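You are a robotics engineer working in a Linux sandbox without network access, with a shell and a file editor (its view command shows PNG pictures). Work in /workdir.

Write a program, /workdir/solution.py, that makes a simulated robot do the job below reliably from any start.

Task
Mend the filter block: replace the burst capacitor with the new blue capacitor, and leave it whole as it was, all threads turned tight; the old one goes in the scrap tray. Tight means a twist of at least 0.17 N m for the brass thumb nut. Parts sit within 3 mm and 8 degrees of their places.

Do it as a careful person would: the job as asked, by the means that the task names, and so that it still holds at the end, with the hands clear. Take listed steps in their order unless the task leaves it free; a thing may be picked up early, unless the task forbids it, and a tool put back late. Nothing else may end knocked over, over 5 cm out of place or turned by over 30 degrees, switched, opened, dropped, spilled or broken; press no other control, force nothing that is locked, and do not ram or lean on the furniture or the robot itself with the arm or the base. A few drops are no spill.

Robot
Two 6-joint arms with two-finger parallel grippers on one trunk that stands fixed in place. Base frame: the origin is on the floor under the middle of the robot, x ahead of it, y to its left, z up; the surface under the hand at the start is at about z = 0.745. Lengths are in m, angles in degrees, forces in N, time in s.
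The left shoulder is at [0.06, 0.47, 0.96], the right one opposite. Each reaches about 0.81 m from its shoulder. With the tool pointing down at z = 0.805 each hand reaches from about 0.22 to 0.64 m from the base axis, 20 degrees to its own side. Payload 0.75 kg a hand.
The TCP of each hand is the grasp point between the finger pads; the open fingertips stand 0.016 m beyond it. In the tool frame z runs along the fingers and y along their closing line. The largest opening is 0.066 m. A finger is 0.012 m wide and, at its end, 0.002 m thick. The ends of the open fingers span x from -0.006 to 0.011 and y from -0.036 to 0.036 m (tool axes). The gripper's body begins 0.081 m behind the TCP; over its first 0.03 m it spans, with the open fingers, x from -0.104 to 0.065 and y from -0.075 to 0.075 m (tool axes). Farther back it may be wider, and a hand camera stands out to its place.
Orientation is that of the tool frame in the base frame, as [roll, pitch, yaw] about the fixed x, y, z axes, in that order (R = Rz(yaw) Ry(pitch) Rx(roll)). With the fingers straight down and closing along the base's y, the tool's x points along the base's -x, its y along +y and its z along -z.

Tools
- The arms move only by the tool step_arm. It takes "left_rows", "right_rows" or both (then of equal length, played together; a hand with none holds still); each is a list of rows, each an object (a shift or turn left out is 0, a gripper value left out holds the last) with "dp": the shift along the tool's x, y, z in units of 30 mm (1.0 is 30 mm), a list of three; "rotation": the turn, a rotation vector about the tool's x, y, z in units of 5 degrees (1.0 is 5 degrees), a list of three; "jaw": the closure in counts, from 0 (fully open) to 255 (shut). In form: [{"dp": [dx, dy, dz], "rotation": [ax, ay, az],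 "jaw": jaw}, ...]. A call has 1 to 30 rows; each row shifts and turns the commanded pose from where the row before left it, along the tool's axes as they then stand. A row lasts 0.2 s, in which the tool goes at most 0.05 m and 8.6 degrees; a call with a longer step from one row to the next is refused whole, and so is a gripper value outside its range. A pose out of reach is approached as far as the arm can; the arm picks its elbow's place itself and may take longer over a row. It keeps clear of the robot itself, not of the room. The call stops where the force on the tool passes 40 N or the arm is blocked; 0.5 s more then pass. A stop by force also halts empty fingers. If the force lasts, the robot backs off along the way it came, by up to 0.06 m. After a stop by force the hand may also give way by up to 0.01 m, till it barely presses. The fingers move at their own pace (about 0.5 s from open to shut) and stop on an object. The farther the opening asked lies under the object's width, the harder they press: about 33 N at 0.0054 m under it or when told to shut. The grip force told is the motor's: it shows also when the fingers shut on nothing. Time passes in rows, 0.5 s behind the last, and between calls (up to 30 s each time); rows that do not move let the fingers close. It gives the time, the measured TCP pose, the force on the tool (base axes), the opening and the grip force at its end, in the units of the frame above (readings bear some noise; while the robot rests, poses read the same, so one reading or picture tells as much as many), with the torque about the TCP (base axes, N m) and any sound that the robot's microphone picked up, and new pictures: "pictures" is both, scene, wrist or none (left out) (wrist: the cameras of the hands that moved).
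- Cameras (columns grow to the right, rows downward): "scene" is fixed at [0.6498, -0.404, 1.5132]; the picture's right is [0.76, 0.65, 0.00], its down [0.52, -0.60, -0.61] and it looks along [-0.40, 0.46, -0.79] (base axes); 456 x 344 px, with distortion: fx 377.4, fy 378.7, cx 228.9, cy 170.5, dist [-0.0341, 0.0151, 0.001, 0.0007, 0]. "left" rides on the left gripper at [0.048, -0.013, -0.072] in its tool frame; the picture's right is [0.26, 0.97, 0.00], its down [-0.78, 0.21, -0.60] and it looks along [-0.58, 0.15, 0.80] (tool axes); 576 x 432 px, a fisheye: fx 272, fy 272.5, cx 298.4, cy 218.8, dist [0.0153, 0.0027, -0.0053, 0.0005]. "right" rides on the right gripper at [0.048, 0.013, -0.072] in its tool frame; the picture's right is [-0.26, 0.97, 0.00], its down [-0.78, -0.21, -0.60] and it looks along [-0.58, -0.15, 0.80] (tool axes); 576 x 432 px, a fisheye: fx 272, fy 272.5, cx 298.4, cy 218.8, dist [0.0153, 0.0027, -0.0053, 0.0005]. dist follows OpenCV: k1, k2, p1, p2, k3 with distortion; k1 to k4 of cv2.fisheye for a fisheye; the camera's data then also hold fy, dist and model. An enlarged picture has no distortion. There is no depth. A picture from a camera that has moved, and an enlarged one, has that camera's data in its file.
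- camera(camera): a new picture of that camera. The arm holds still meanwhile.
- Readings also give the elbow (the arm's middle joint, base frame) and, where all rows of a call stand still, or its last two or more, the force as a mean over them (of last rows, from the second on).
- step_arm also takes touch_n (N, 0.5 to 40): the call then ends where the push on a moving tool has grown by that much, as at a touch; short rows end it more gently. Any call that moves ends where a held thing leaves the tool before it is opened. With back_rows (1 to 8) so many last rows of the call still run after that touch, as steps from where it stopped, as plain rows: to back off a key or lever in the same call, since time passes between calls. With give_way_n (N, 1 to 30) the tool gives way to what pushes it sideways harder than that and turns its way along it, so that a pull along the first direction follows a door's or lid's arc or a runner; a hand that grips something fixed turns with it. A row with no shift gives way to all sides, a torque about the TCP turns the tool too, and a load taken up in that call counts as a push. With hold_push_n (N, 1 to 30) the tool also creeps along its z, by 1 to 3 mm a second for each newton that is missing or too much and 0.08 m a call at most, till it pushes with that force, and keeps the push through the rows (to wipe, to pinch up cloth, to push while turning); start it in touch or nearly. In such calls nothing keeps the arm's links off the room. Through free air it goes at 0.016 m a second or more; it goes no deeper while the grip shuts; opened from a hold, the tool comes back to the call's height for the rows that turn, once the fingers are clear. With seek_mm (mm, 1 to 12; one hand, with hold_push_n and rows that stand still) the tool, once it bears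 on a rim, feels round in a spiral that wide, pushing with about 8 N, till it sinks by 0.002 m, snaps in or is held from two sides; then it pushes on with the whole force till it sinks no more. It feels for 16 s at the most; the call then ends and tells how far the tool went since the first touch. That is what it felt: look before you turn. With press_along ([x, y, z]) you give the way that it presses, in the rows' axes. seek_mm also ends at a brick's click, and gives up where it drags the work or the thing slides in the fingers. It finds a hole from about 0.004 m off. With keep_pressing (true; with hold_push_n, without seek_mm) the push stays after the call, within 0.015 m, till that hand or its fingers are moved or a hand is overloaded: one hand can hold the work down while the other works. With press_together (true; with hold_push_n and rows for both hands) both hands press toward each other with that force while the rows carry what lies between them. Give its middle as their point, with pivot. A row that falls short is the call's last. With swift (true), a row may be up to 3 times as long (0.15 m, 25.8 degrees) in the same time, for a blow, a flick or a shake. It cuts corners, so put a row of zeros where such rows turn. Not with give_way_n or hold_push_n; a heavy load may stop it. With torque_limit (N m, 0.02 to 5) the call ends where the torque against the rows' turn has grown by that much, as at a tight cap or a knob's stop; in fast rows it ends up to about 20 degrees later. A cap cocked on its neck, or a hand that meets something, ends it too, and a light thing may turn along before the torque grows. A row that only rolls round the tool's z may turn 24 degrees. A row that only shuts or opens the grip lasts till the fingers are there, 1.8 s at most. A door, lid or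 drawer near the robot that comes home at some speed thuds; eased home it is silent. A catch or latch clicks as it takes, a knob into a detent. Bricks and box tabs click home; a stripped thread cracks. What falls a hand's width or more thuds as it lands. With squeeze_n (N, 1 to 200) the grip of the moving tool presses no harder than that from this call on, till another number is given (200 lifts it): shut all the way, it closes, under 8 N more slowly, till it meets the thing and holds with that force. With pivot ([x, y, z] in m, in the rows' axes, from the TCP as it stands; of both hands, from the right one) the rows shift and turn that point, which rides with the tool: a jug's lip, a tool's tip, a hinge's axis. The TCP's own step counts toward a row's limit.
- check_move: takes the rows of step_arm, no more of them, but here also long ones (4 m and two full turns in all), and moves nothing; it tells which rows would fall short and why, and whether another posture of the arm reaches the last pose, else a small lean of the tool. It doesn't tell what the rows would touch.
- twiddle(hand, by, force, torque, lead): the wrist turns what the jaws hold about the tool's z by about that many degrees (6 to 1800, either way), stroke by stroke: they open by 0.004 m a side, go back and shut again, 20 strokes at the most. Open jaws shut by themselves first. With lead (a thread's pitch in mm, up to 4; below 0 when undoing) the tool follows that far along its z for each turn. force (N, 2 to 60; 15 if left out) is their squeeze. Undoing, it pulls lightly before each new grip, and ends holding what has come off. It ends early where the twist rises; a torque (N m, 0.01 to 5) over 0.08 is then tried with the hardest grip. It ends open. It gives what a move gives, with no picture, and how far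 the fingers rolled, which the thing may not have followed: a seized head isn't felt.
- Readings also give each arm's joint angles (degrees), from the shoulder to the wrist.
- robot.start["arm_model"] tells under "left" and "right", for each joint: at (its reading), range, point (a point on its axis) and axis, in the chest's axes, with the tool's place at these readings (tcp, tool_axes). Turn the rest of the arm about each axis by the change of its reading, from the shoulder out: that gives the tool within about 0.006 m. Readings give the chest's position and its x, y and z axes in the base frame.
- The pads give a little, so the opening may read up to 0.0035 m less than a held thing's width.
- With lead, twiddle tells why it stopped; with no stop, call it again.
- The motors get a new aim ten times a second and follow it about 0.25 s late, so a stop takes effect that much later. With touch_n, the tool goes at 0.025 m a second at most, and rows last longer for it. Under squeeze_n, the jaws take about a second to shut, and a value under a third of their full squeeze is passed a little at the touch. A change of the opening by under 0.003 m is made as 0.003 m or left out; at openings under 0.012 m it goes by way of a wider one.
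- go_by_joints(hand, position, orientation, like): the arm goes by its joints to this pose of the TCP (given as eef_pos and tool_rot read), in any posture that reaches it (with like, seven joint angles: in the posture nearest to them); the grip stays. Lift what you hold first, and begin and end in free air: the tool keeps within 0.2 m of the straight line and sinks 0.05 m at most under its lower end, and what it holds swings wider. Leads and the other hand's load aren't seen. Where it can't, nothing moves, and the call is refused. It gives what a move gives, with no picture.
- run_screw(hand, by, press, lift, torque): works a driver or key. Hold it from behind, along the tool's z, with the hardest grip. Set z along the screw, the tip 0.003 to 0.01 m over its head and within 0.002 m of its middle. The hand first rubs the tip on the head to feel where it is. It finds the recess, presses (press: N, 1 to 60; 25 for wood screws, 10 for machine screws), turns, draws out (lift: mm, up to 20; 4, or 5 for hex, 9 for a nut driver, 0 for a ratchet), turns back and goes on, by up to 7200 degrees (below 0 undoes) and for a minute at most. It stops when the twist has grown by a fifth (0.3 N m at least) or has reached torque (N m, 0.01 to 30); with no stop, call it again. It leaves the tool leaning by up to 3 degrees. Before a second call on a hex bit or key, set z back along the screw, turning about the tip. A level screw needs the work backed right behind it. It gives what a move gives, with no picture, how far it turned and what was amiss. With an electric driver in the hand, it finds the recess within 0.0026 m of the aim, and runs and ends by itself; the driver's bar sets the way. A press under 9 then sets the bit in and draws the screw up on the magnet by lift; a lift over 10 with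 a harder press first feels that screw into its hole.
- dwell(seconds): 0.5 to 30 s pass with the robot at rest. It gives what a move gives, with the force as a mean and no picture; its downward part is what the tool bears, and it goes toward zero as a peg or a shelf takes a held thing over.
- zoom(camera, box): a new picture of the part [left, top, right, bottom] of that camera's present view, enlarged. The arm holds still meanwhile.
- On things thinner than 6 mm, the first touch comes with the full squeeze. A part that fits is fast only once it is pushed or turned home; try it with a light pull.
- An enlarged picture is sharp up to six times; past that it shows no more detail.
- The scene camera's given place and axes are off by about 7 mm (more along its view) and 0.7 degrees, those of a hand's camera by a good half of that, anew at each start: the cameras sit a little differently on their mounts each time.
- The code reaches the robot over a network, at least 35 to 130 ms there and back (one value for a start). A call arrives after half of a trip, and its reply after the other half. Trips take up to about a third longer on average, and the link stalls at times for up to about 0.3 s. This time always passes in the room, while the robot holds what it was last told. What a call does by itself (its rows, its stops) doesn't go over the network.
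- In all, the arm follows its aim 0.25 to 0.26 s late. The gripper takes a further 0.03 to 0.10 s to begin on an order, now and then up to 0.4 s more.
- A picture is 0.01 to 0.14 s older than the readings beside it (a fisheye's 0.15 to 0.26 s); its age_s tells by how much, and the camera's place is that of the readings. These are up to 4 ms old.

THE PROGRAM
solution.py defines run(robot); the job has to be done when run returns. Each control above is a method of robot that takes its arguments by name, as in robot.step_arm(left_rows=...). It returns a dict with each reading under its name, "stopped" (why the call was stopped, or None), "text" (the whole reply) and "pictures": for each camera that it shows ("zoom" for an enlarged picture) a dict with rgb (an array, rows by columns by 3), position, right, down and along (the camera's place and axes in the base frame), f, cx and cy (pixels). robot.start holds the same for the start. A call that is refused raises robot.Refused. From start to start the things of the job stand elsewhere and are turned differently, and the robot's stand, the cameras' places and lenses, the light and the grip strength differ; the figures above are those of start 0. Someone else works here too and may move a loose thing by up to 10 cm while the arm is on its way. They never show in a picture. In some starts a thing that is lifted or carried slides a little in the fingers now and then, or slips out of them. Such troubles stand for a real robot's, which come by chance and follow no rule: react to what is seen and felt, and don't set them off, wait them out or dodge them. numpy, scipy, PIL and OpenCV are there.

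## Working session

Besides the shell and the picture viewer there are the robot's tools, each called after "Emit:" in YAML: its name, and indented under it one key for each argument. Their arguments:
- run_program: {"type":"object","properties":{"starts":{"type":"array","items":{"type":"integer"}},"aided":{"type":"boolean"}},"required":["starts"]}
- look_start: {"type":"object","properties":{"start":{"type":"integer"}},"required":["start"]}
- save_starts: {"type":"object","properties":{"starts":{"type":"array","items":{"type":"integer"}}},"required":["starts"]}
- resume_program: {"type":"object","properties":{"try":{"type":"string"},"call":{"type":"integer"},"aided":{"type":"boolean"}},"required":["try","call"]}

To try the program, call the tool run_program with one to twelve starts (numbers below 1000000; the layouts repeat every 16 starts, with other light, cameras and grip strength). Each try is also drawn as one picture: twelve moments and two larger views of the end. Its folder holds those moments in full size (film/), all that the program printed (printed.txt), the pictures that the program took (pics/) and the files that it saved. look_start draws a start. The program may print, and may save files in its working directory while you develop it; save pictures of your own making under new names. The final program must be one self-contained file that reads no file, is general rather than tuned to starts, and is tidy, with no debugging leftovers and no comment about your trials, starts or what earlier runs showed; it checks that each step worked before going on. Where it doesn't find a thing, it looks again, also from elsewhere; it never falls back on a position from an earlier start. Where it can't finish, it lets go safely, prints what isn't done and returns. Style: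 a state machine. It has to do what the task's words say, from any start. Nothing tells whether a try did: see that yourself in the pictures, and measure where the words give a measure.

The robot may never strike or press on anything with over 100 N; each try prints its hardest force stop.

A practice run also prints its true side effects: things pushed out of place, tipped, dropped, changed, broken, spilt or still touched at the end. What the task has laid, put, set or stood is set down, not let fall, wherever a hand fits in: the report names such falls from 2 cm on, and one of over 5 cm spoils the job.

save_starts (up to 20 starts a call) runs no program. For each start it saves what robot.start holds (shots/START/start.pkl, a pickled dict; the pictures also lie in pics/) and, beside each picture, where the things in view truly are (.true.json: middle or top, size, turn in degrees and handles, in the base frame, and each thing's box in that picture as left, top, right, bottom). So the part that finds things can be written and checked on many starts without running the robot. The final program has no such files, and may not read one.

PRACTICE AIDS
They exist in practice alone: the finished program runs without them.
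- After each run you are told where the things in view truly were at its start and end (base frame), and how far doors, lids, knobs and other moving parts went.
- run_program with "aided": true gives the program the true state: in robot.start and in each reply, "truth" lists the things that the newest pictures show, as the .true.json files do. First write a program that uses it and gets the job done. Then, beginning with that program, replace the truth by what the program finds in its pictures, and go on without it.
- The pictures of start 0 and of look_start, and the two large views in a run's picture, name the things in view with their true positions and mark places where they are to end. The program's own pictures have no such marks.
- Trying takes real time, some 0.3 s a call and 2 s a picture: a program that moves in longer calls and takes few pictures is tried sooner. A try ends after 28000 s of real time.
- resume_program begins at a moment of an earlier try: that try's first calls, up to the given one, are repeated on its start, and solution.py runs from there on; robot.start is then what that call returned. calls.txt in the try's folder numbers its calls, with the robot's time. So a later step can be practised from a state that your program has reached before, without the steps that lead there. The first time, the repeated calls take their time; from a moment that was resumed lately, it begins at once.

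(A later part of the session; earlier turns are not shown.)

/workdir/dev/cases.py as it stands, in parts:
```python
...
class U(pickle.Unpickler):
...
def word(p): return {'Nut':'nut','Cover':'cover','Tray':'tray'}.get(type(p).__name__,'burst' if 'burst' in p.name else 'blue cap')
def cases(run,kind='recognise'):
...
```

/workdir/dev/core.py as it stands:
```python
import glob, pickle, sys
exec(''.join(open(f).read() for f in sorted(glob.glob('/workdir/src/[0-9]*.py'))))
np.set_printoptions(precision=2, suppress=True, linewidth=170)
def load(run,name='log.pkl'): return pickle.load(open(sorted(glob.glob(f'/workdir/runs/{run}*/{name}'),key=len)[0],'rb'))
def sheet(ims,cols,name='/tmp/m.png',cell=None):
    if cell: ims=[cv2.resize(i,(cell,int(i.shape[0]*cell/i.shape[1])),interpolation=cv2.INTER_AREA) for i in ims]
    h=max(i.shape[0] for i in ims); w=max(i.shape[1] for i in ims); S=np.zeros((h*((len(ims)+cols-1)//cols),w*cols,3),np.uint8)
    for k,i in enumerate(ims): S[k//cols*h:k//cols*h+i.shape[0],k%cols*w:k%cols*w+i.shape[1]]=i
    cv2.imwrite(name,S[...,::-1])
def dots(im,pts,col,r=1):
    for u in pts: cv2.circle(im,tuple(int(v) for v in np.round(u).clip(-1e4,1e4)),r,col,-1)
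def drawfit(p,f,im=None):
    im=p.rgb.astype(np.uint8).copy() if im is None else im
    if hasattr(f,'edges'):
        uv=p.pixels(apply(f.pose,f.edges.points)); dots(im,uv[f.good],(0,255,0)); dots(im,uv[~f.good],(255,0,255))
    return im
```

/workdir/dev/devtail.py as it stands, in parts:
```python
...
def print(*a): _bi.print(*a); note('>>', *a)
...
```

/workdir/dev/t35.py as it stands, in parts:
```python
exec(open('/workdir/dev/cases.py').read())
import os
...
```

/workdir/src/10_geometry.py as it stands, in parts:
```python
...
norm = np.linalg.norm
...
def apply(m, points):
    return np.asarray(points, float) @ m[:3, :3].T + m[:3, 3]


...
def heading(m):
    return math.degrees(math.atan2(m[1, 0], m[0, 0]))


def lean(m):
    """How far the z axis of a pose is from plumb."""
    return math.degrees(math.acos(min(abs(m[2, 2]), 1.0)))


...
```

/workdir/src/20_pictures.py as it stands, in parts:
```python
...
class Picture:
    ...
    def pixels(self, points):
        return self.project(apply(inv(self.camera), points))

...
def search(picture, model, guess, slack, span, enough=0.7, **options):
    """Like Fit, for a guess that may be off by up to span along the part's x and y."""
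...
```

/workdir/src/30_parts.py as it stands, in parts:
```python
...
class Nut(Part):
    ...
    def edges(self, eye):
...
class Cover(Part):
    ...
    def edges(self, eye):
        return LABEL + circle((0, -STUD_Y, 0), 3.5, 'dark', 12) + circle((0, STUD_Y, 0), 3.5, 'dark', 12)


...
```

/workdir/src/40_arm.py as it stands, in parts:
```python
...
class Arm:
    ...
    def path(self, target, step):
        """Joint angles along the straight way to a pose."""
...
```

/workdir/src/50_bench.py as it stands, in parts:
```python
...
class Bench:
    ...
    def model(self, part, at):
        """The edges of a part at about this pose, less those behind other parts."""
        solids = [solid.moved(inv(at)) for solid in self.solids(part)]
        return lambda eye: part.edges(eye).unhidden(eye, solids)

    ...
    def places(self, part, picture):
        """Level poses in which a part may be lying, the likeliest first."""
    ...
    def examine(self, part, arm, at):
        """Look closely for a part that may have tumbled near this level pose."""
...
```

```bash
cd /workdir; cat > /tmp/s.py <<'E'
import glob,re
for d in sorted(glob.glob('/workdir/runs/0[2-4]*')):
    try: T=open(d+'/trace.txt').read().split('\n')
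    except: continue
    for i,l in enumerate(T):
        if l.startswith('>>') and ('left the tool' in l or 'not in the fingers' in l) and not any('FAULT' in x for x in T[i-7:i]):
            m=[x for x in T[max(0,i-8):i] if x.startswith('  #')][-2:]
            print(d[14:],l[3:60])
            for x in m: print('    ',re.sub(' +',' ',x)[:170])
            r=[x for x in T[i:i+40] if 'recognise' in x and 'True' in x][:1]
            for x in r: print('      ->',re.sub(' +',' ',x.replace('np.float64',''))[:170])
E
python3 /tmp/s.py
```

```text
030_start0 seat_nut: the left hand was stopped: stopped in row 5 (le
      #232 t=418 l play/lift n=9 p=[-76.1 22. -23.8] tilt=[0.2 0.3] j=24 sp=482 F=[0.3, -1.1, -2.2] tw=0.00 gap=22.1 
      #233 t=420 l play/cross n=5 p=[-78.8 21.1 51.6] tilt=[-0.2 -0.2] j=24 sp=492 F=[-0.2, -0.2, -1.2] tw=0.01 gap=0.0 stopped in row 5 
      ->  recognise left nut True share 0.97 of 1 [-78.35 22.89 -61.45] yaw -40 lean 0.1 <brass t [-78, 24, -56] 166.0 0> <brass t [-76, -29, -56] 143.0 0>
030_start0 seat_nut: the right hand was stopped: stopped in row 5 (r
      #332 t=599 r play/lift n=9 p=[-76.4 -31.4 -24.8] tilt=[-0.1 -0.3] j=33 sp=524 F=[1.4, 0.1, -2.3] tw=0.04 gap=22.1 
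      #333 t=600 r play/cross n=5 p=[-77.3 -32.3 38.7] tilt=[-0.3 -0.5] j=33 sp=532 F=[-0.1, -0.6, -1.9] tw=0.04 gap=0.0 stopped in row 5 
      ->  recognise right nut True share 0.97 of 1 [-73.73 -35.61 -61.42] yaw 39 lean 0.1 <brass t [0, 64, 5] 126.0 0> <brass t [-74, -35, -56] 144.0 0>
035_start27 put_aside: the left hand was stopped: stopped in row 6 (l
      #98 t=206 l play/cross n=20 p=[-78.2 -23.9 55.1] tilt=[-3.3 2.1] j=30 sp=495 F=[2.8, -4.0, -1.6] tw=0.02 gap=22.1 
      #99 t=207 l play/cross n=6 p=[-76.5 -20.2 -13.6] tilt=[ 0. -0.3] j=30 sp=469 F=[0.6, -0.2, 0.7] tw=-0.04 gap=0.0 stopped in row 6 
      ->  recognise right nut True share 0.89 of 1 [-76.02 -19.62 -61.74] yaw -31 lean 0.0 <brass t [36, 223, -56] 174.0 0> <brass t [-76, -20, -56] 172.0 0>
035_start31 seat_nut: the left hand was stopped: stopped in row 4 (le
      #251 t=418 l play/lift n=9 p=[-76.6 19.9 -22.8] tilt=[-0.3 0.4] j=39 sp=463 F=[0.2, -0.6, -2.0] tw=0.02 gap=22.1 
      #252 t=420 l play/cross n=5 p=[-77.1 20.3 31.8] tilt=[-0.6 0.5] j=39 sp=470 F=[0.8, 0.1, -2.0] tw=0.01 gap=0.0 stopped in row 4 
      ->  recognise left nut True share 0.97 of 1 [-83.37 15.26 -61.88] yaw -30 lean 0.2 <brass t [-83, 15, -56] -142.0 0> <brass t [-78, -29, -56] 143.0 0>
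038_start62 put_aside: the right hand was stopped: stopped in row 6 (
      #103 t=226 r play/cross n=26 p=[-76.3 -20. 53.9] tilt=[ 0.2 -0.2] j=25 sp=578 F=[2.5, 3.5, -1.3] tw=0.03 gap=22.1 
      #104 t=228 r play/cross n=6 p=[-75.4 -16.2 -11.4] tilt=[0.4 0.7] j=26 sp=570 F=[0.5, 0.9, 1.1] tw=0.05 gap=0.0 stopped in row 6 
      ->  recognise right nut True share 0.73 of 27 [-77.32 -18.68 -61.78] yaw 30 lean 0.0 <brass t [-79, 155, -56] 143.0 0> <brass t [-77, -19, -56] 142.0 0>
038_start63 put_aside: the right hand was stopped: stopped in row 6 (
      #107 t=236 r play/cross n=27 p=[-76.5 -30. 52.5] tilt=[ 0.5 -0. ] j=36 sp=513 F=[0.5, 1.8, -0.9] tw=0.03 gap=22.1 
      #108 t=238 r play/cross n=6 p=[-76.5 -27.8 -14.3] tilt=[0.1 0.1] j=37 sp=506 F=[0.2, 0.7, 1.6] tw=0.00 gap=0.0 stopped in row 6 
      ->  recognise right nut True share 0.74 of 22 [-78.72 -26.29 -61.72] yaw 30 lean 0.0 <brass t [-78, 21, -56] -142.0 0> <brass t [-78, -27, -56] 143.0 0>
039_start18 put_aside: the left nut is not in the fingers
      #57 t=120 l play/set_down n=17 touch=4 p=[-76.7 18.4 -34. ] tilt=[0.3 0.1] j=30 sp=482 F=[-0.6, 0.1, 2.2] tw=-0.01 gap=22.8 stopped in row 6 
      #58 t=121 l play/set_down n=15 touch=7 p=[-76.2 18.3 -34.1] tilt=[0.3 0. ] j=30 sp=482 F=[-0.4, -0.2, 3.2] tw=-0.03 gap=0.0 stopped in row 4 
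      ->  recognise left nut True share 0.85 of 1 [-79.49 16.47 -61.68] yaw -30 lean 0.2 <brass t [-79, 16, -56] 175.0 0> <brass t [1, -64, 5] -90.0 0>
039_start18 put_aside: the cover is not in the fingers
      #141 t=295 l grip/take n=1 squee=200 p=[ 0.9 -3.4 1.7] tilt=[-0.1 0.4] j=-36 sp=547 F=[-2.1, 2.3, 0.3] tw=0.06 gap=57.4 
      #142 t=297 l play/lift n=14 p=[ 5.8 -0.5 22.9] tilt=[-0. 0.] j=-36 sp=549 F=[1.3, -1.9, -0.8] tw=-0.01 gap=0.0 stopped in row 10 
      ->  recognise cover True share 0.78 of 1 [-1.02 0.86 -0.25] yaw 0 lean 0.3 <grey fi [-1, 1, -18] -90.0 0>
039_start72 put_aside: the right hand was stopped: stopped in row 27 
      #101 t=226 r play/cross n=1 p=[ -0.5 -63.4 52. ] tilt=[ 0.3 -0.8] j=-160 sp=549 F=[-0.1, 0.0, -2.2] tw=0.04 gap=22.0 
      #102 t=232 r play/cross n=27 p=[-73.7 -20.5 54. ] tilt=[0.5 0.4] j=31 sp=544 F=[1.1, 2.0, -0.6] tw=0.06 gap=0.0 stopped in row 27 
      ->  recognise right nut True share 0.97 of 1 [-70.65 -25.72 -61.81] yaw 30 lean 0.0 <brass t [38, 231, -56] 172.0 0> <brass t [-70, -26, -56] 151.0 0>
039_start72 put_aside: the left hand was stopped: stopped in row 3 (l
      #153 t=342 l play/lift n=14 p=[-1.2 -0.7 25.5] tilt=[-0.3 0.7] j=-35 sp=551 F=[0.6, -1.5, -3.3] tw=-0.03 gap=57.2 
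      #154 t=343 l play/cross n=3 p=[ 0.4 0.2 68. ] tilt=[-1.6 1.1] j=-35 sp=557 F=[-0.2, -0.5, -2.7] tw=-0.04 gap=0.0 stopped in row 3 
```

```bash
cd /workdir; grep -n "regard.*left nut" runs/040_start71/trace.txt | sed 's/np.float64//g; s/  */ /g' | cut -c1-200 | head -8; python3 - <<'E'
exec(open('/workdir/dev/core.py').read())
def z(run,n): 
    L=load(run); return list(L[n-1][3]['pictures'].values())[0]['rgb']
import re
ims=[z('040_start71',58),z('040_start78',132),z('040_start79',129),z('040_start81',65),z('040_start77',345),z('040_start79',278)]
for run in ('040_start71','040_start76'):
    c=[int(x) for x in re.findall(r'regard #(\d+) left nut',open(f'/workdir/runs/{run}/trace.txt').read())]
    ims.append(z(run,c[0]))
sheet(ims,4,cell=420)
E
```

```text
85: regard #76 left nut True share 0.80 of 1 held [ 0.6 0.2 16.75] change [ 0.01 0.2 -1.23 -0.1 -1.97 0. ] place [-10.45 179.98 -33.92] <brass t [-11, 181, -27] 81.0 177> <brass t [0, -64, 5] -90.0 0>
306: regard #273 left nut True share 0.74 of 1 held [ 2.06 0.17 16.03] change [ 2.43 0.17 -2.45 -0.03 -2.39 -0. ] place [ 1.2 65.99 31.43] <brass t [1, 66, 36] 52.0 179> <brass t [-78, -20, -56] 144.0
311: regard #278 left nut True share 0.69 of 1 held [ 1.99 0.2 16.04] change [-0.07 0.03 0.01 -0.21 -0.98 -0.01] place [ 0.44 64.31 17.56] <brass t [1, 65, 22] 51.0 178> <brass t [-78, -20, -56] 144.0
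313: regard #280 left nut True share 0.73 of 1 held [ 1.97 0.19 16.02] change [-0.02 -0.01 -0.02 -0.23 -0.51 -0.02] place [ 1.02 63.33 0.96] <brass t [1, 64, 6] 51.0 179> <brass t [-78, -20, -56] 144.
405: regard #369 left nut True share 0.82 of 1 held [-0.45 0.11 19.25] change [-0.45 0.11 -0.25 -0.14 -2.61 -0. ] place [ 2.38 63.44 30.1 ] <brass t [2, 64, 35] 95.0 180> <brass t [-78, -20, -56] 144.
412: regard #376 left nut True share 0.78 of 1 held [-0.47 0.12 19.28] change [-0.02 0.01 0.02 -0.07 -0.08 -0. ] place [-0.26 64.45 17.05] <brass t [0, 65, 22] 94.0 177> <brass t [-78, -20, -56] 144.0
418: regard #382 left nut True share 0.72 of 1 held [-0.48 0.12 19.1 ] change [-0.01 -0. -0.18 -0.31 -0.95 -0.02] place [ 1.08 62.89 0.62] <brass t [0, 63, 6] 95.0 179> <brass t [-78, -20, -56] 144.0 
508: regard #469 left nut True share 0.77 of 1 held [ 0.6 0.14 19.61] change [ 0.6 0.14 0.11 -0.04 -2.15 -0. ] place [ 1.29 65.33 26.65] <brass t [1, 65, 31] 142.0 179> <brass t [-78, -20, -56] 144.0 
```

View /tmp/m.png

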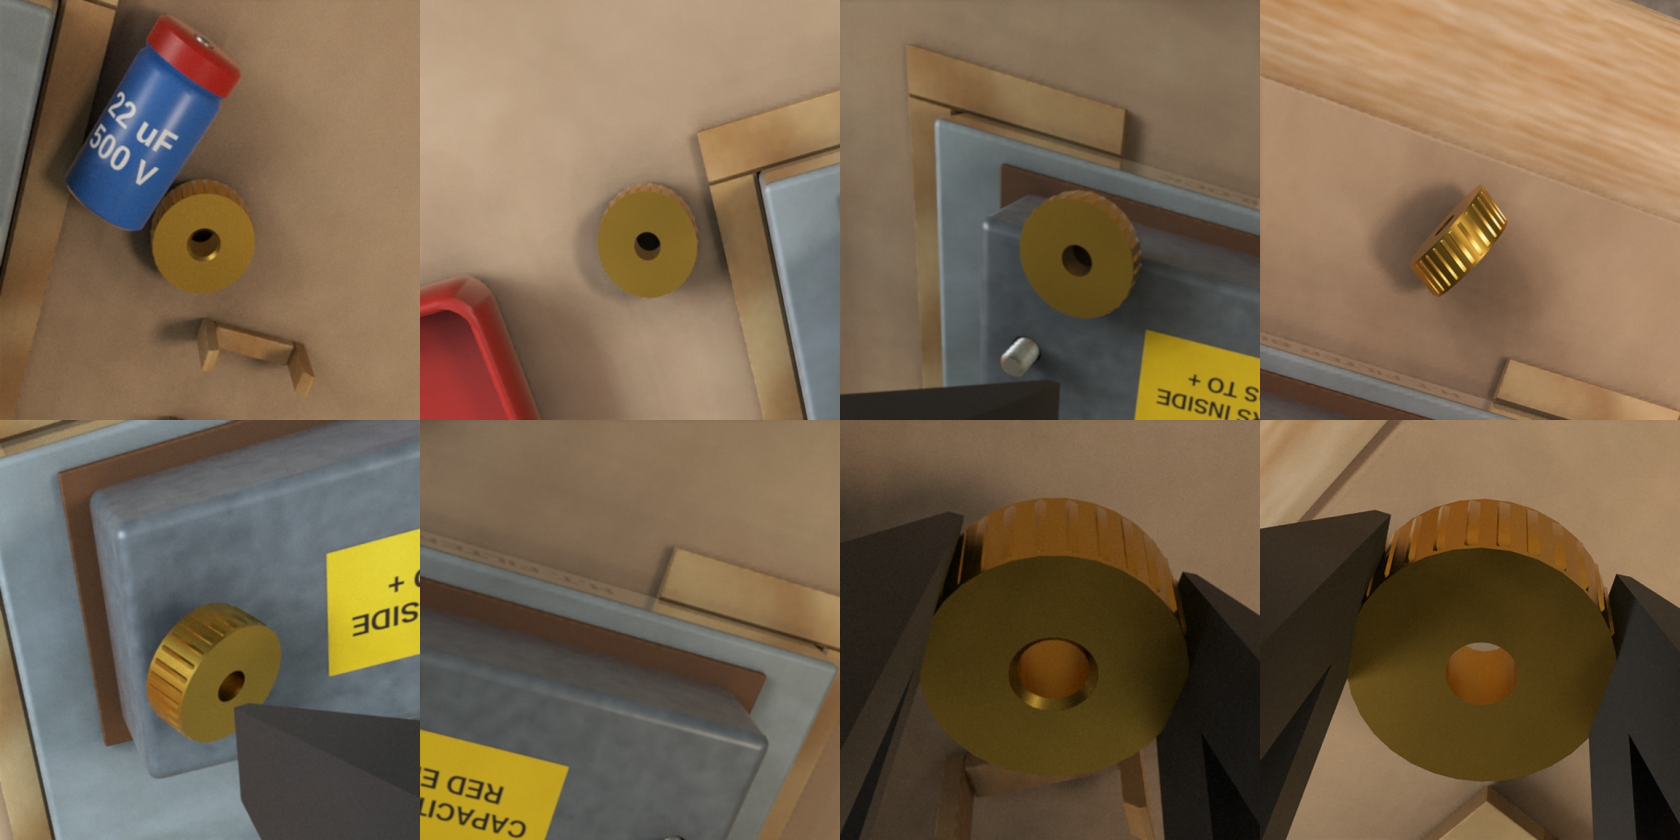

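```bash
cd /workdir
grep -E "recognise new|examine.*new|look" runs/040_start78/trace.txt | sed 's/np.float64//g; s/  */ /g' | cut -c1-170 | awk '/new cap/{n++} n>=2 && n<16' | head -40;  grep -E "recognise burst|examine.*burst|landed" runs/040_start67/trace.txt | sed 's/np.float64//g; s/  */ /g' | cut -c1-170 | head -16
```

```text
 examine #205 new capacitor at [-21. 152. -50.] False share 0.00 of 15 0s <blue ca [13, 251, -50] -12.0 27>
 examine #206 new capacitor at [-22. 90. -26.] False share 0.31 of 15 0s <blue ca [13, 251, -50] -12.0 27>
 examine #207 new capacitor at [ 0. 90. -26.] False share 0.38 of 15 0s <blue ca [13, 251, -50] -12.0 27>
 examine #208 new capacitor at [ 72. 84. -26.] False share 0.31 of 15 1s <blue ca [13, 251, -50] -12.0 27>
 recognise new capacitor False no fit [-20.94 151.65 -49.84] yaw 79 lean 0.3 <blue ca [13, 251, -50] -12.0 27>
 look #211 share 0.96 of 1 spread 0.81 err [19.09 -3.09 -0.21 1.78 -0.85 -1.65]
 examine #212 new capacitor at [-21. 152. -50.] False share 0.00 of 15 1s <blue ca [13, 251, -50] -12.0 27>
 recognise new capacitor False no fit [-20.94 151.65 -50. ] yaw 79 lean 0.0 <blue ca [13, 251, -50] -12.0 27>
 look #214 share 0.89 of 1 spread 1.26 err [17.88 -2.3 1.38 1.91 -0.66 -1.72]
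 examine #215 new capacitor at [-21. 152. -50.] False share 0.00 of 15 0s <blue ca [13, 251, -50] -12.0 27>
 recognise new capacitor False no fit [-20.94 151.65 -50. ] yaw 79 lean 0.0 <blue ca [13, 251, -50] -12.0 27>
 look #217 share 0.98 of 1 spread 0.86 err [19.15 -3.84 -0.11 1.81 -0.66 -1.44]
 examine #218 new capacitor at [-21. 152. -50.] False share 0.01 of 15 0s <blue ca [13, 251, -50] -12.0 27>
 examine #219 new capacitor at [ 38. 38. -26.] False share 0.15 of 15 0s <blue ca [13, 251, -50] -12.0 27>
 recognise new capacitor False no fit [-20.94 151.65 -50. ] yaw 79 lean 0.0 <blue ca [13, 251, -50] -12.0 27>
 look #221 share 0.79 of 1 spread 1.48 err [18.31 -3.66 -0.06 1.77 -0.62 -1.54]
 examine #222 new capacitor at [-21. 152. -50.] False share 0.00 of 15 0s <blue ca [13, 251, -50] -12.0 27>
 examine #223 new capacitor at [ 0. 228. -9.] False share 0.30 of 15 0s <blue ca [13, 251, -50] -12.0 27>
 landed <burst c [-16, -149, -50] -27.0 27>
 examine #152 burst capacitor at [ 7. -91. -26.] False share 0.23 of 15 1s <burst c [-16, -149, -50] -27.0 27>
 examine #153 burst capacitor at [ -20. -262. -50.] False share 0.30 of 15 1s <burst c [-16, -149, -50] -27.0 27>
 examine #154 burst capacitor at [ 68. -224. -50.] False share 0.20 of 12 1s <burst c [-16, -149, -50] -27.0 27>
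 recognise burst capacitor False no fit [ 7.09 -90.84 -26.5 ] yaw -1 lean 0.0 <burst c [-16, -149, -50] -27.0 27>
 examine #157 burst capacitor at [ 7. -91. -26.] False share 0.51 of 15 1s <burst c [-16, -149, -50] -27.0 27>
 examine #158 burst capacitor at [ -6. -162. -50.] False share 0.38 of 15 1s <burst c [-16, -149, -50] -27.0 27>
 examine #159 burst capacitor at [ -14. -200. -50.] False share 0.30 of 15 1s <burst c [-16, -149, -50] -27.0 27>
 examine #160 burst capacitor at [ 64. -270. -50.] False share 0.42 of 15 1s <burst c [-16, -149, -50] -27.0 27>
 recognise burst capacitor False no fit [ 7.09 -90.84 -26.5 ] yaw -1 lean 0.0 <burst c [-16, -149, -50] -27.0 27>
 examine #164 burst capacitor at [ 7. -91. -26.] False share 0.10 of 15 1s <burst c [-16, -149, -50] -27.0 27>
 examine #165 burst capacitor at [ -22. -144. -50.] False share 0.47 of 15 1s <burst c [-16, -149, -50] -27.0 27>
 examine #166 burst capacitor at [ 42. -40. -26.] False share 0.18 of 15 1s <burst c [-16, -149, -50] -27.0 27>
 recognise burst capacitor False no fit [ 7.09 -90.84 -26.5 ] yaw -1 lean 0.0 <burst c [-16, -149, -50] -27.0 27>
 examine #169 burst capacitor at [ 7. -91. -26.] False share 0.04 of 15 1s <burst c [-16, -149, -50] -27.0 27>
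 examine #170 burst capacitor at [ 36. 38. -26.] False share 0.26 of 15 1s <burst c [-16, -149, -50] -27.0 27>
```

```bash
cd /workdir; cat > dev/t36.py <<'E'
exec(open('/workdir/dev/cases.py').read())
import os; exec(os.environ.get('X',''))
ims=[]
for a in sys.argv[1:]:
    run,name,calls=a.split(':'); calls=[int(c) for c in calls.split(',')]
    for n,J,part,p,T in cases(run):
        if n in calls and part.name.startswith(name):
            im=p.rgb.astype(np.uint8).copy(); out=[]
            for k,at in enumerate(J.places(part,p)):
                if k>9: break
                f=search(p,J.model(part,at),at,(6,6,min(1+p.spread,4),*part.play),8)
                u=p.pixels(at[:3,3]); cv2.putText(im,str(k),(int(u[0]),int(u[1])),0,.5,(0,255,0),1); out.append(f'{k}:{at[:3,3].round().astype(int).tolist()} {heading(at):.0f} {f.share:.2f}')
                if T and norm(u-p.pixels(T[0][0]))<20: drawfit(p,f,im)
            print(run,n,T[:1],' | '.join(out)); ims.append(im)
sheet(ims,3)
E
grep -E "look #(20[0-9]|21[0-9]|22[0-9])" runs/040_start78/trace.txt | cut -c1-40 | tr '\n' ' '; grep -E "look #(15[0-9]|16[0-9])" runs/040_start67/trace.txt | cut -c1-14 | tr '\n' ' '; python3 dev/t36.py 040_start78:new:204,211,214 040_start67:burst:151,156,163 | sed 's/np.float64//g'
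```

```text
    look #200 share 0.87 of 1 spread 1.3     look #204 no fit spread inf err [18.     look #211 share 0.96 of 1 spread 0.8     look #214 share 0.89 of 1 spread 1.2     look #217 share 0.98 of 1 spread 0.8     look #221 share 0.79 of 1 spread 1.4     look #225 share 0.98 of 1 spread 0.6     look #229 share 0.99 of 1 spread 0.8     look #151      look #156      look #163      look #168  040_start78 204 [(array([ 13., 251., -50.]), -12.0, 27)] 0:[-21, 152, -50] 79 0.00 | 1:[-22, 90, -26] 180 0.29 | 2:[0, 90, -26] 0 0.04 | 3:[72, 84, -26] -15 0.12 | 4:[42, 88, -26] 180 0.17 | 5:[22, 90, -26] 180 0.00 | 6:[-48, 308, -50] -165 0.12 | 7:[-52, 328, -62] -165 0.17
040_start78 211 [(array([ 13., 251., -50.]), -12.0, 27)] 0:[-21, 152, -50] 79 0.00 | 1:[42, -44, -26] 180 0.10
040_start78 214 [(array([ 13., 251., -50.]), -12.0, 27)] 0:[-21, 152, -50] 79 0.00 | 1:[42, 32, -26] 180 0.24 | 2:[102, -216, -50] 180 0.00
040_start67 151 [(array([ -16., -149.,  -50.]), -27.0, 27)] 0:[7, -91, -26] -1 0.14 | 1:[-20, -262, -50] -90 0.32 | 2:[68, -224, -50] -15 0.25
040_start67 156 [(array([ -16., -149.,  -50.]), -27.0, 27)] 0:[7, -91, -26] -1 0.11 | 1:[-24, -258, -50] -90 0.32 | 2:[-6, -162, -50] -105 0.28 | 3:[-14, -200, -50] 180 0.24 | 4:[64, -270, -50] 0 0.41 | 5:[-50, -200, -50] 0 0.00 | 6:[-36, -290, -50] 60 0.00
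040_start67 163 [(array([ -16., -149.,  -50.]), -27.0, 27)] 0:[7, -91, -26] -1 0.11 | 1:[-22, -144, -50] 45 0.23 | 2:[42, -40, -26] 180 0.09 | 3:[56, -264, -50] -90 0.32 | 4:[-20, -264, -50] -90 0.30 | 5:[-40, 190, -9] 90 0.16 | 6:[-42, 216, -9] 90 0.31
```

View /tmp/m.png

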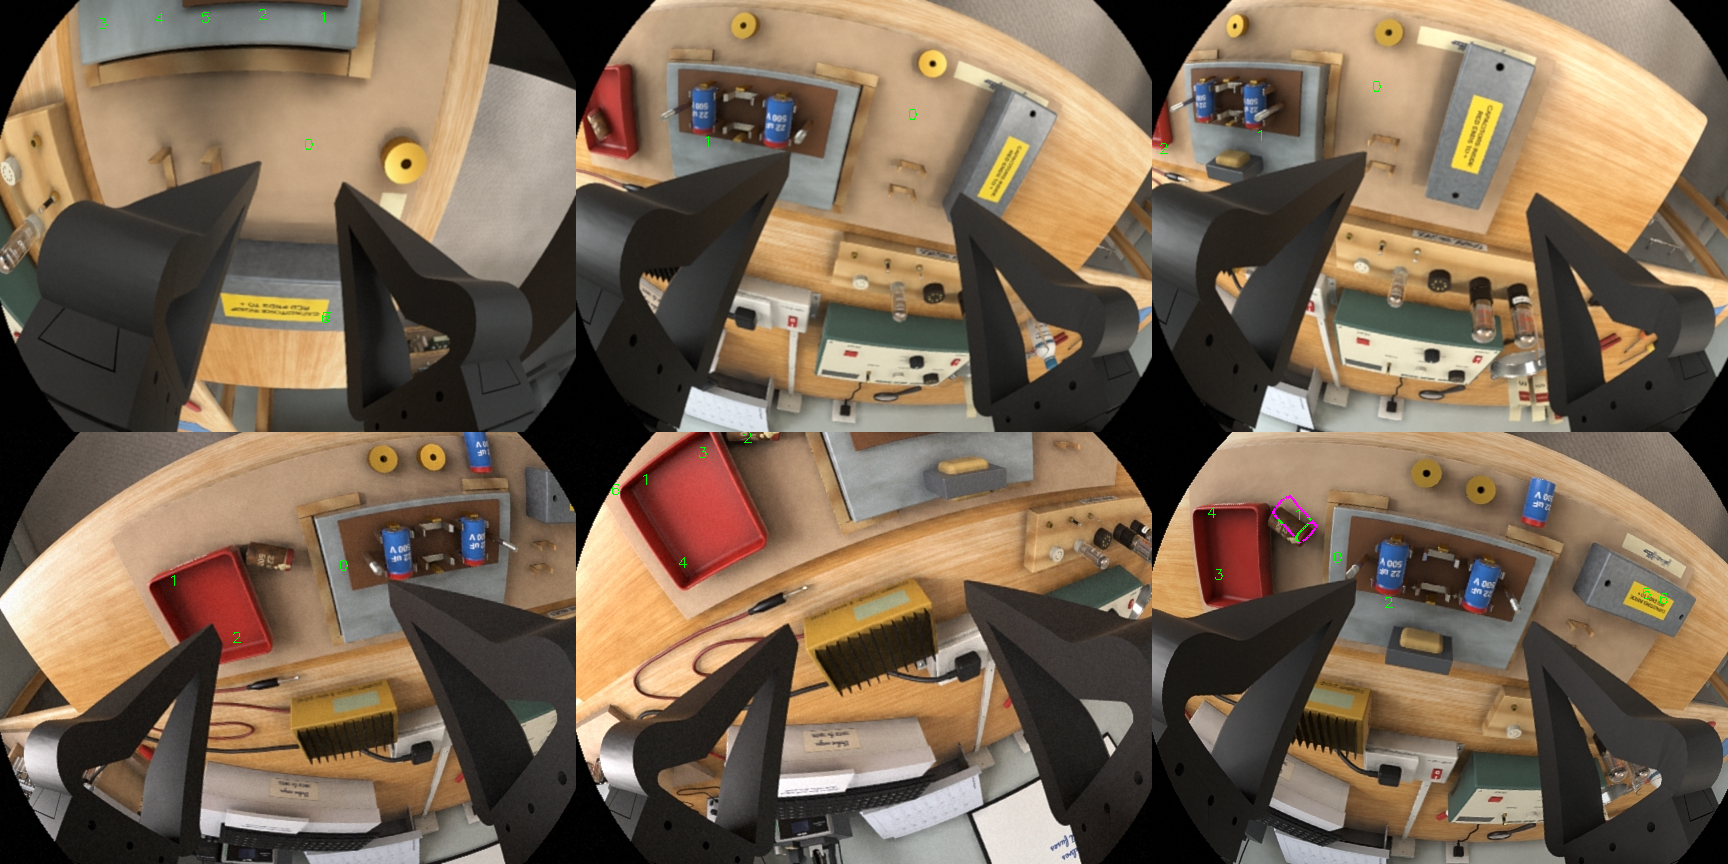

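```bash
cd /workdir; cat > dev/t37.py <<'E'
# timeline of moved things (truth) in runs
exec(open('/workdir/dev/core.py').read())
import os,re
for d in [d for a in sys.argv[1:] for d in sorted(glob.glob(f'/workdir/runs/{a}*'))]:
    if not os.path.exists(d+'/log.pkl'): continue
    L=pickle.load(open(d+'/log.pkl','rb')); T=open(d+'/trace.txt').read(); org=None; last={}
    st=[(int(b),a) for a,b in re.findall(r'== (\w+) at call (\d+)',T)]
    if not st or st[0][0]>12: continue
    end={'blue':min([b for b,a in st if a=='seat_new']+[9999]),'scrap':9999}
    m=[int(x) for x in re.findall(r'#(\d+) t=\d+ \w grip/take',T) if int(x)>end['blue']]; end['blue']=min(m+[9999])
    for n,l in enumerate(L):
        for x in l[3].get('truth',[]):
            if x['name']=='filter block' and 'centre' in x and org is None: org=1000*np.array(x['centre'])-[28,0,-25]
        if org is None: continue
        for x in l[3].get('truth',[]):
            k=x['name'].split()[0]
            if k in end and 'centre' in x and n<end[k]:
                p=1000*np.array(x['centre'])-org
                if k=='blue' and p[2]>-30: continue
                if k in last and norm(p-last[k][0])>6:
                    print(d[14:],k,last[k][0].round(),last[k][2],'->',p.round(),x['yaw'],f'between calls {last[k][1]} and {n+1}',[f'{a}{b}' for b,a in st if b<n+1][-2:],f"t={L[last[k][1]-1][3].get('time')}..{l[3].get('time')}")
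                last[k]=(p,n+1,x['yaw'])
E
python3 dev/t37.py 03 04; grep -E "^==|cover" runs/040_start78/trace.txt | sed 's/np.float64//g; s/  */ /g' | cut -c1-170 | sed -n 1,22p
```

```text
032_start20 blue [-14. 237. -50.] 60.0 -> [ 43. 240. -50.] 60.0 between calls 151 and 152 ['check_tray146', 'seat_new149'] t=289.6..291.0
035_start31 blue [ 74. 218. -50.] -138.0 -> [ 20. 223. -50.] 87.0 between calls 186 and 187 ['check_tray181', 'seat_new184'] t=328.4..329.8
038_start58 blue [-14. 165. -50.] -63.0 -> [-36. 143. -50.] -64.0 between calls 151 and 152 ['check_tray144', 'seat_new148'] t=302.9..304.3
040_start78 blue [-21. 151. -50.] -11.0 -> [ -6. 208. -50.] -11.0 between calls 56 and 57 ['recover52', 'put_aside55'] t=132.0..133.4
040_start78 blue [ -6. 208. -50.] -11.0 -> [ -2. 220. -50.] -10.0 between calls 57 and 58 ['recover52', 'put_aside55'] t=133.4..None
040_start78 blue [ -2. 220. -50.] -10.0 -> [  4. 242. -50.] -10.0 between calls 58 and 59 ['recover52', 'put_aside55'] t=None..134.8
040_start78 blue [  4. 241. -49.] -11.0 -> [  3. 234. -42.] -12.0 between calls 169 and 170 ['put_aside132', 'put_aside149'] t=358.1..359.3
040_start78 blue [  3. 234. -42.] -12.0 -> [ 12. 250. -50.] -12.0 between calls 170 and 171 ['put_aside132', 'put_aside149'] t=359.3..361.2
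== get_ready at call 0
== undo_nut at call 8
== put_aside at call 47
== recover at call 52
== put_aside at call 55
== undo_nut at call 72
== put_aside at call 119
== recover at call 124
== put_aside at call 132
== put_aside at call 149
 regard #168 cover True share 0.96 of 1 held [2.23 0.28 0.88] change [ 0.04 0.28 -0.44 0.01 -0.16 -0.07] place [ -2.41 248.13 -3.01] <grey fi [-2, 248, -22] 0.0 0>
== inspect at call 173
== scrap_old at call 176
== check_tray at call 197
== seat_new at call 200
== recover at call 246
== seat_new at call 247
== recover at call 284
== seat_new at call 285
== recover at call 322
== seat_new at call 323
== recover at call 361
```

```bash
cd /workdir; cat >> dev/cases.py <<'E'
def xcases(run):
    L=load(run); org=None
    for l in L:
        for x in l[3].get('truth',[]):
            if x['name']=='filter block' and 'centre' in x and org is None: org=1000*np.array(x['centre'])-[28,0,-25]
    for k,n,b in load(run,'cases.pkl'):
        if k!='examine': continue
        J,(part,arm,at)=U(io.BytesIO(b)).load(); o=L[n][3]; J.link.call=lambda name,o=o,**k:o
        T=[(1000*np.array(x['centre'])-org,x.get('yaw'),x.get('tilt')) for x in o.get('truth',[]) if word(part) in x['name'] and 'centre' in x]
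        T=[t for t in T if not any(q is not part and type(q) is type(part) and q.pose is not None and norm(apply(q.place,(0,0,5.5*isinstance(q,Nut)))-t[0])<8 for q in J.parts)]
        yield n+1,J,part,arm,at,T
E
cat > dev/t38.py <<'E'
exec(open('/workdir/dev/cases.py').read())
import os; exec(os.environ.get('X',''))
last=[]; _s=search
def search(*a,**k):
    f=_s(*a,**k); last.append((f,a[0])); return f
ims=[]
for a in sys.argv[1:]:
    run,calls=a.split(':'); calls=[int(c) for c in calls.split(',')]
    for n,J,part,arm,at,T in xcases(run):
        if n in calls:
            last.clear(); ok=J.examine(part,arm,at); f,p=max(last,key=lambda f:f[0].share)
            print(run,n,ok,f'{f.share:.2f}',at[:3,3].round(),apply(part.pose,part.middle).round() if ok else '',f'lean {lean(part.pose):.0f}' if ok else '',T[:1]); im=p.rgb.astype(np.uint8).copy()
            if hasattr(f,'edges'):
                uv=p.pixels(apply(f.pose,f.edges.points)); dots(im,uv[f.good],(0,255,0),3); dots(im,uv[~f.good],(255,0,255),3)
            ims.append(im)
sheet(ims,4,cell=400)
E
python3 dev/t38.py 040_start81:65,63 040_start67:157,165 040_start72:5 040_start71:5 040_start78:132 040_start80:71| sed 's/np.float64//g';  grep -E "recognise left" runs/040_start81/trace.txt runs/040_start68/trace.txt | sed 's/np.float64//g; s/  */ /g' | cut -c1-200;  grep -E "recognise burst|examine.*burst|landed" runs/040_start74/trace.txt | sed 's/np.float64//g; s/  */ /g' | cut -c1-170 | head -16
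```

```text
040_start81 63 False 0.55 [ -2. -24.   0.]   [(array([-76.,  28., -49.]), -30.0, 90)]
040_start81 65 False 0.42 [-76.  30. -61.]   [(array([-76.,  28., -49.]), -30.0, 90)]
040_start67 157 False 0.51 [  7. -91. -26.]   [(array([ -16., -148.,  -50.]), -27.0, 27)]
040_start67 165 False 0.47 [ -22. -144.  -50.]   [(array([ -16., -148.,  -50.]), -27.0, 27)]
040_start72 5 True 0.56 [-84.  42. -50.] [-83.  39. -53.] lean 5 [(array([-82.,  41., -50.]), -38.0, 9)]
040_start71 5 True 0.66 [-20. 130. -50.] [-19. 131. -50.] lean 0 [(array([-19., 130., -50.]), 76.0, 9)]
040_start78 132 True 0.79 [ -32. -132.  -61.] [ -32. -131.  -51.] lean 1 [(array([ -33., -131.,  -56.]), 20.0, 0)]
040_start80 71 True 0.64 [-14. -22.   0.] [-14. -22.  20.] lean 72 [(array([-403.,  291., -806.]), -28.0, 90)]
runs/040_start81/trace.txt: recognise left nut False no fit [-35.05 44.3 -37.5 ] yaw 54 lean 0.0 <brass t [-76, 28, -49] -30.0 90> <brass t [0, -64, 5] -90.0 0>
runs/040_start81/trace.txt: recognise left nut True no fit [-79.16 24.53 -47.38] yaw 56 lean 88.8 <brass t [-76, 28, -49] -30.0 90> <brass t [0, -64, 5] -90.0 0>
runs/040_start68/trace.txt: recognise left nut False no fit [-1.48 62.58 0. ] yaw 110 lean 0.0 <brass t [-204, 221, -806] 141.0 90> <brass t [0, -64, 5] -90.0 0>
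runs/040_start68/trace.txt: recognise left nut False no fit [-1.48 62.58 0. ] yaw 110 lean 0.0 <brass t [0, -64, 5] -90.0 0>
runs/040_start68/trace.txt: recognise left nut False no fit [-1.48 62.58 0. ] yaw 110 lean 0.0 <brass t [0, -64, 5] -90.0 0>
runs/040_start68/trace.txt: recognise left nut False no fit [-1.48 62.58 0. ] yaw 110 lean 0.0 <brass t [0, -64, 5] -90.0 0>
runs/040_start68/trace.txt: recognise left nut False share 0.42 of 20 [-1.48 62.58 0. ] yaw 110 lean 0.0 <brass t [0, -64, 5] -90.0 0>
runs/040_start68/trace.txt: recognise left nut False no fit [-1.48 62.58 0. ] yaw 110 lean 0.0 <brass t [0, -64, 5] -90.0 0>
runs/040_start68/trace.txt: recognise left nut False no fit [-1.48 62.58 0. ] yaw 110 lean 0.0 <brass t [0, -64, 5] -90.0 0>
runs/040_start68/trace.txt: recognise left nut True no fit [ 2.95 14.3 8.45] yaw -139 lean 87.5 <brass t [0, -64, 5] -90.0 0>
runs/040_start68/trace.txt: recognise left nut True no fit [ 2.18 21.81 3.24] yaw -110 lean 88.3 <brass t [0, -64, 5] -90.0 0>
 landed <grey fi [-1, 159, -32] -31.0 10>
 landed <burst c [2, -50, -3] 91.0 120>
 examine #177 burst capacitor at [ -1. -18. -12.] False share 0.29 of 15 1s <burst c [2, -50, -3] 91.0 120>
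 examine #178 burst capacitor at [ 42. 40. -26.] False share 0.15 of 15 1s <burst c [2, -50, -3] 91.0 120>
 recognise burst capacitor False no fit [ -0.56 -18.21 -12.5 ] yaw 0 lean 0.0 <burst c [2, -50, -3] 91.0 120>
 examine #181 burst capacitor at [ -1. -18. -12.] False share 0.29 of 15 1s <burst c [2, -50, -3] 91.0 120>
 examine #182 burst capacitor at [ 36. 40. -26.] False share 0.18 of 15 1s <burst c [2, -50, -3] 91.0 120>
 recognise burst capacitor False no fit [ -0.56 -18.21 -12.5 ] yaw 0 lean 0.0 <burst c [2, -50, -3] 91.0 120>
 examine #185 burst capacitor at [ -1. -18. -12.] False share 0.32 of 15 1s <burst c [2, -50, -3] 91.0 120>
 examine #186 burst capacitor at [ 84. -166. -50.] False share 0.13 of 15 1s <burst c [2, -50, -3] 91.0 120>
 examine #187 burst capacitor at [ 54. -162. -50.] False share 0.03 of 15 1s <burst c [2, -50, -3] 91.0 120>
 examine #188 burst capacitor at [ 72. -198. -50.] False share 0.13 of 1 0s <burst c [2, -50, -3] 91.0 120>
 recognise burst capacitor False no fit [ -0.56 -18.21 -12.5 ] yaw 0 lean 0.0 <burst c [2, -50, -3] 91.0 120>
 examine #191 burst capacitor at [ -1. -18. -12.] False share 0.37 of 15 1s <burst c [2, -50, -3] 91.0 120>
 examine #192 burst capacitor at [204. -56. -62.] False share 0.16 of 15 1s <burst c [2, -50, -3] 91.0 120>
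 examine #193 burst capacitor at [ 44. -260. -50.] False share 0.08 of 15 1s <burst c [2, -50, -3] 91.0 120>
```

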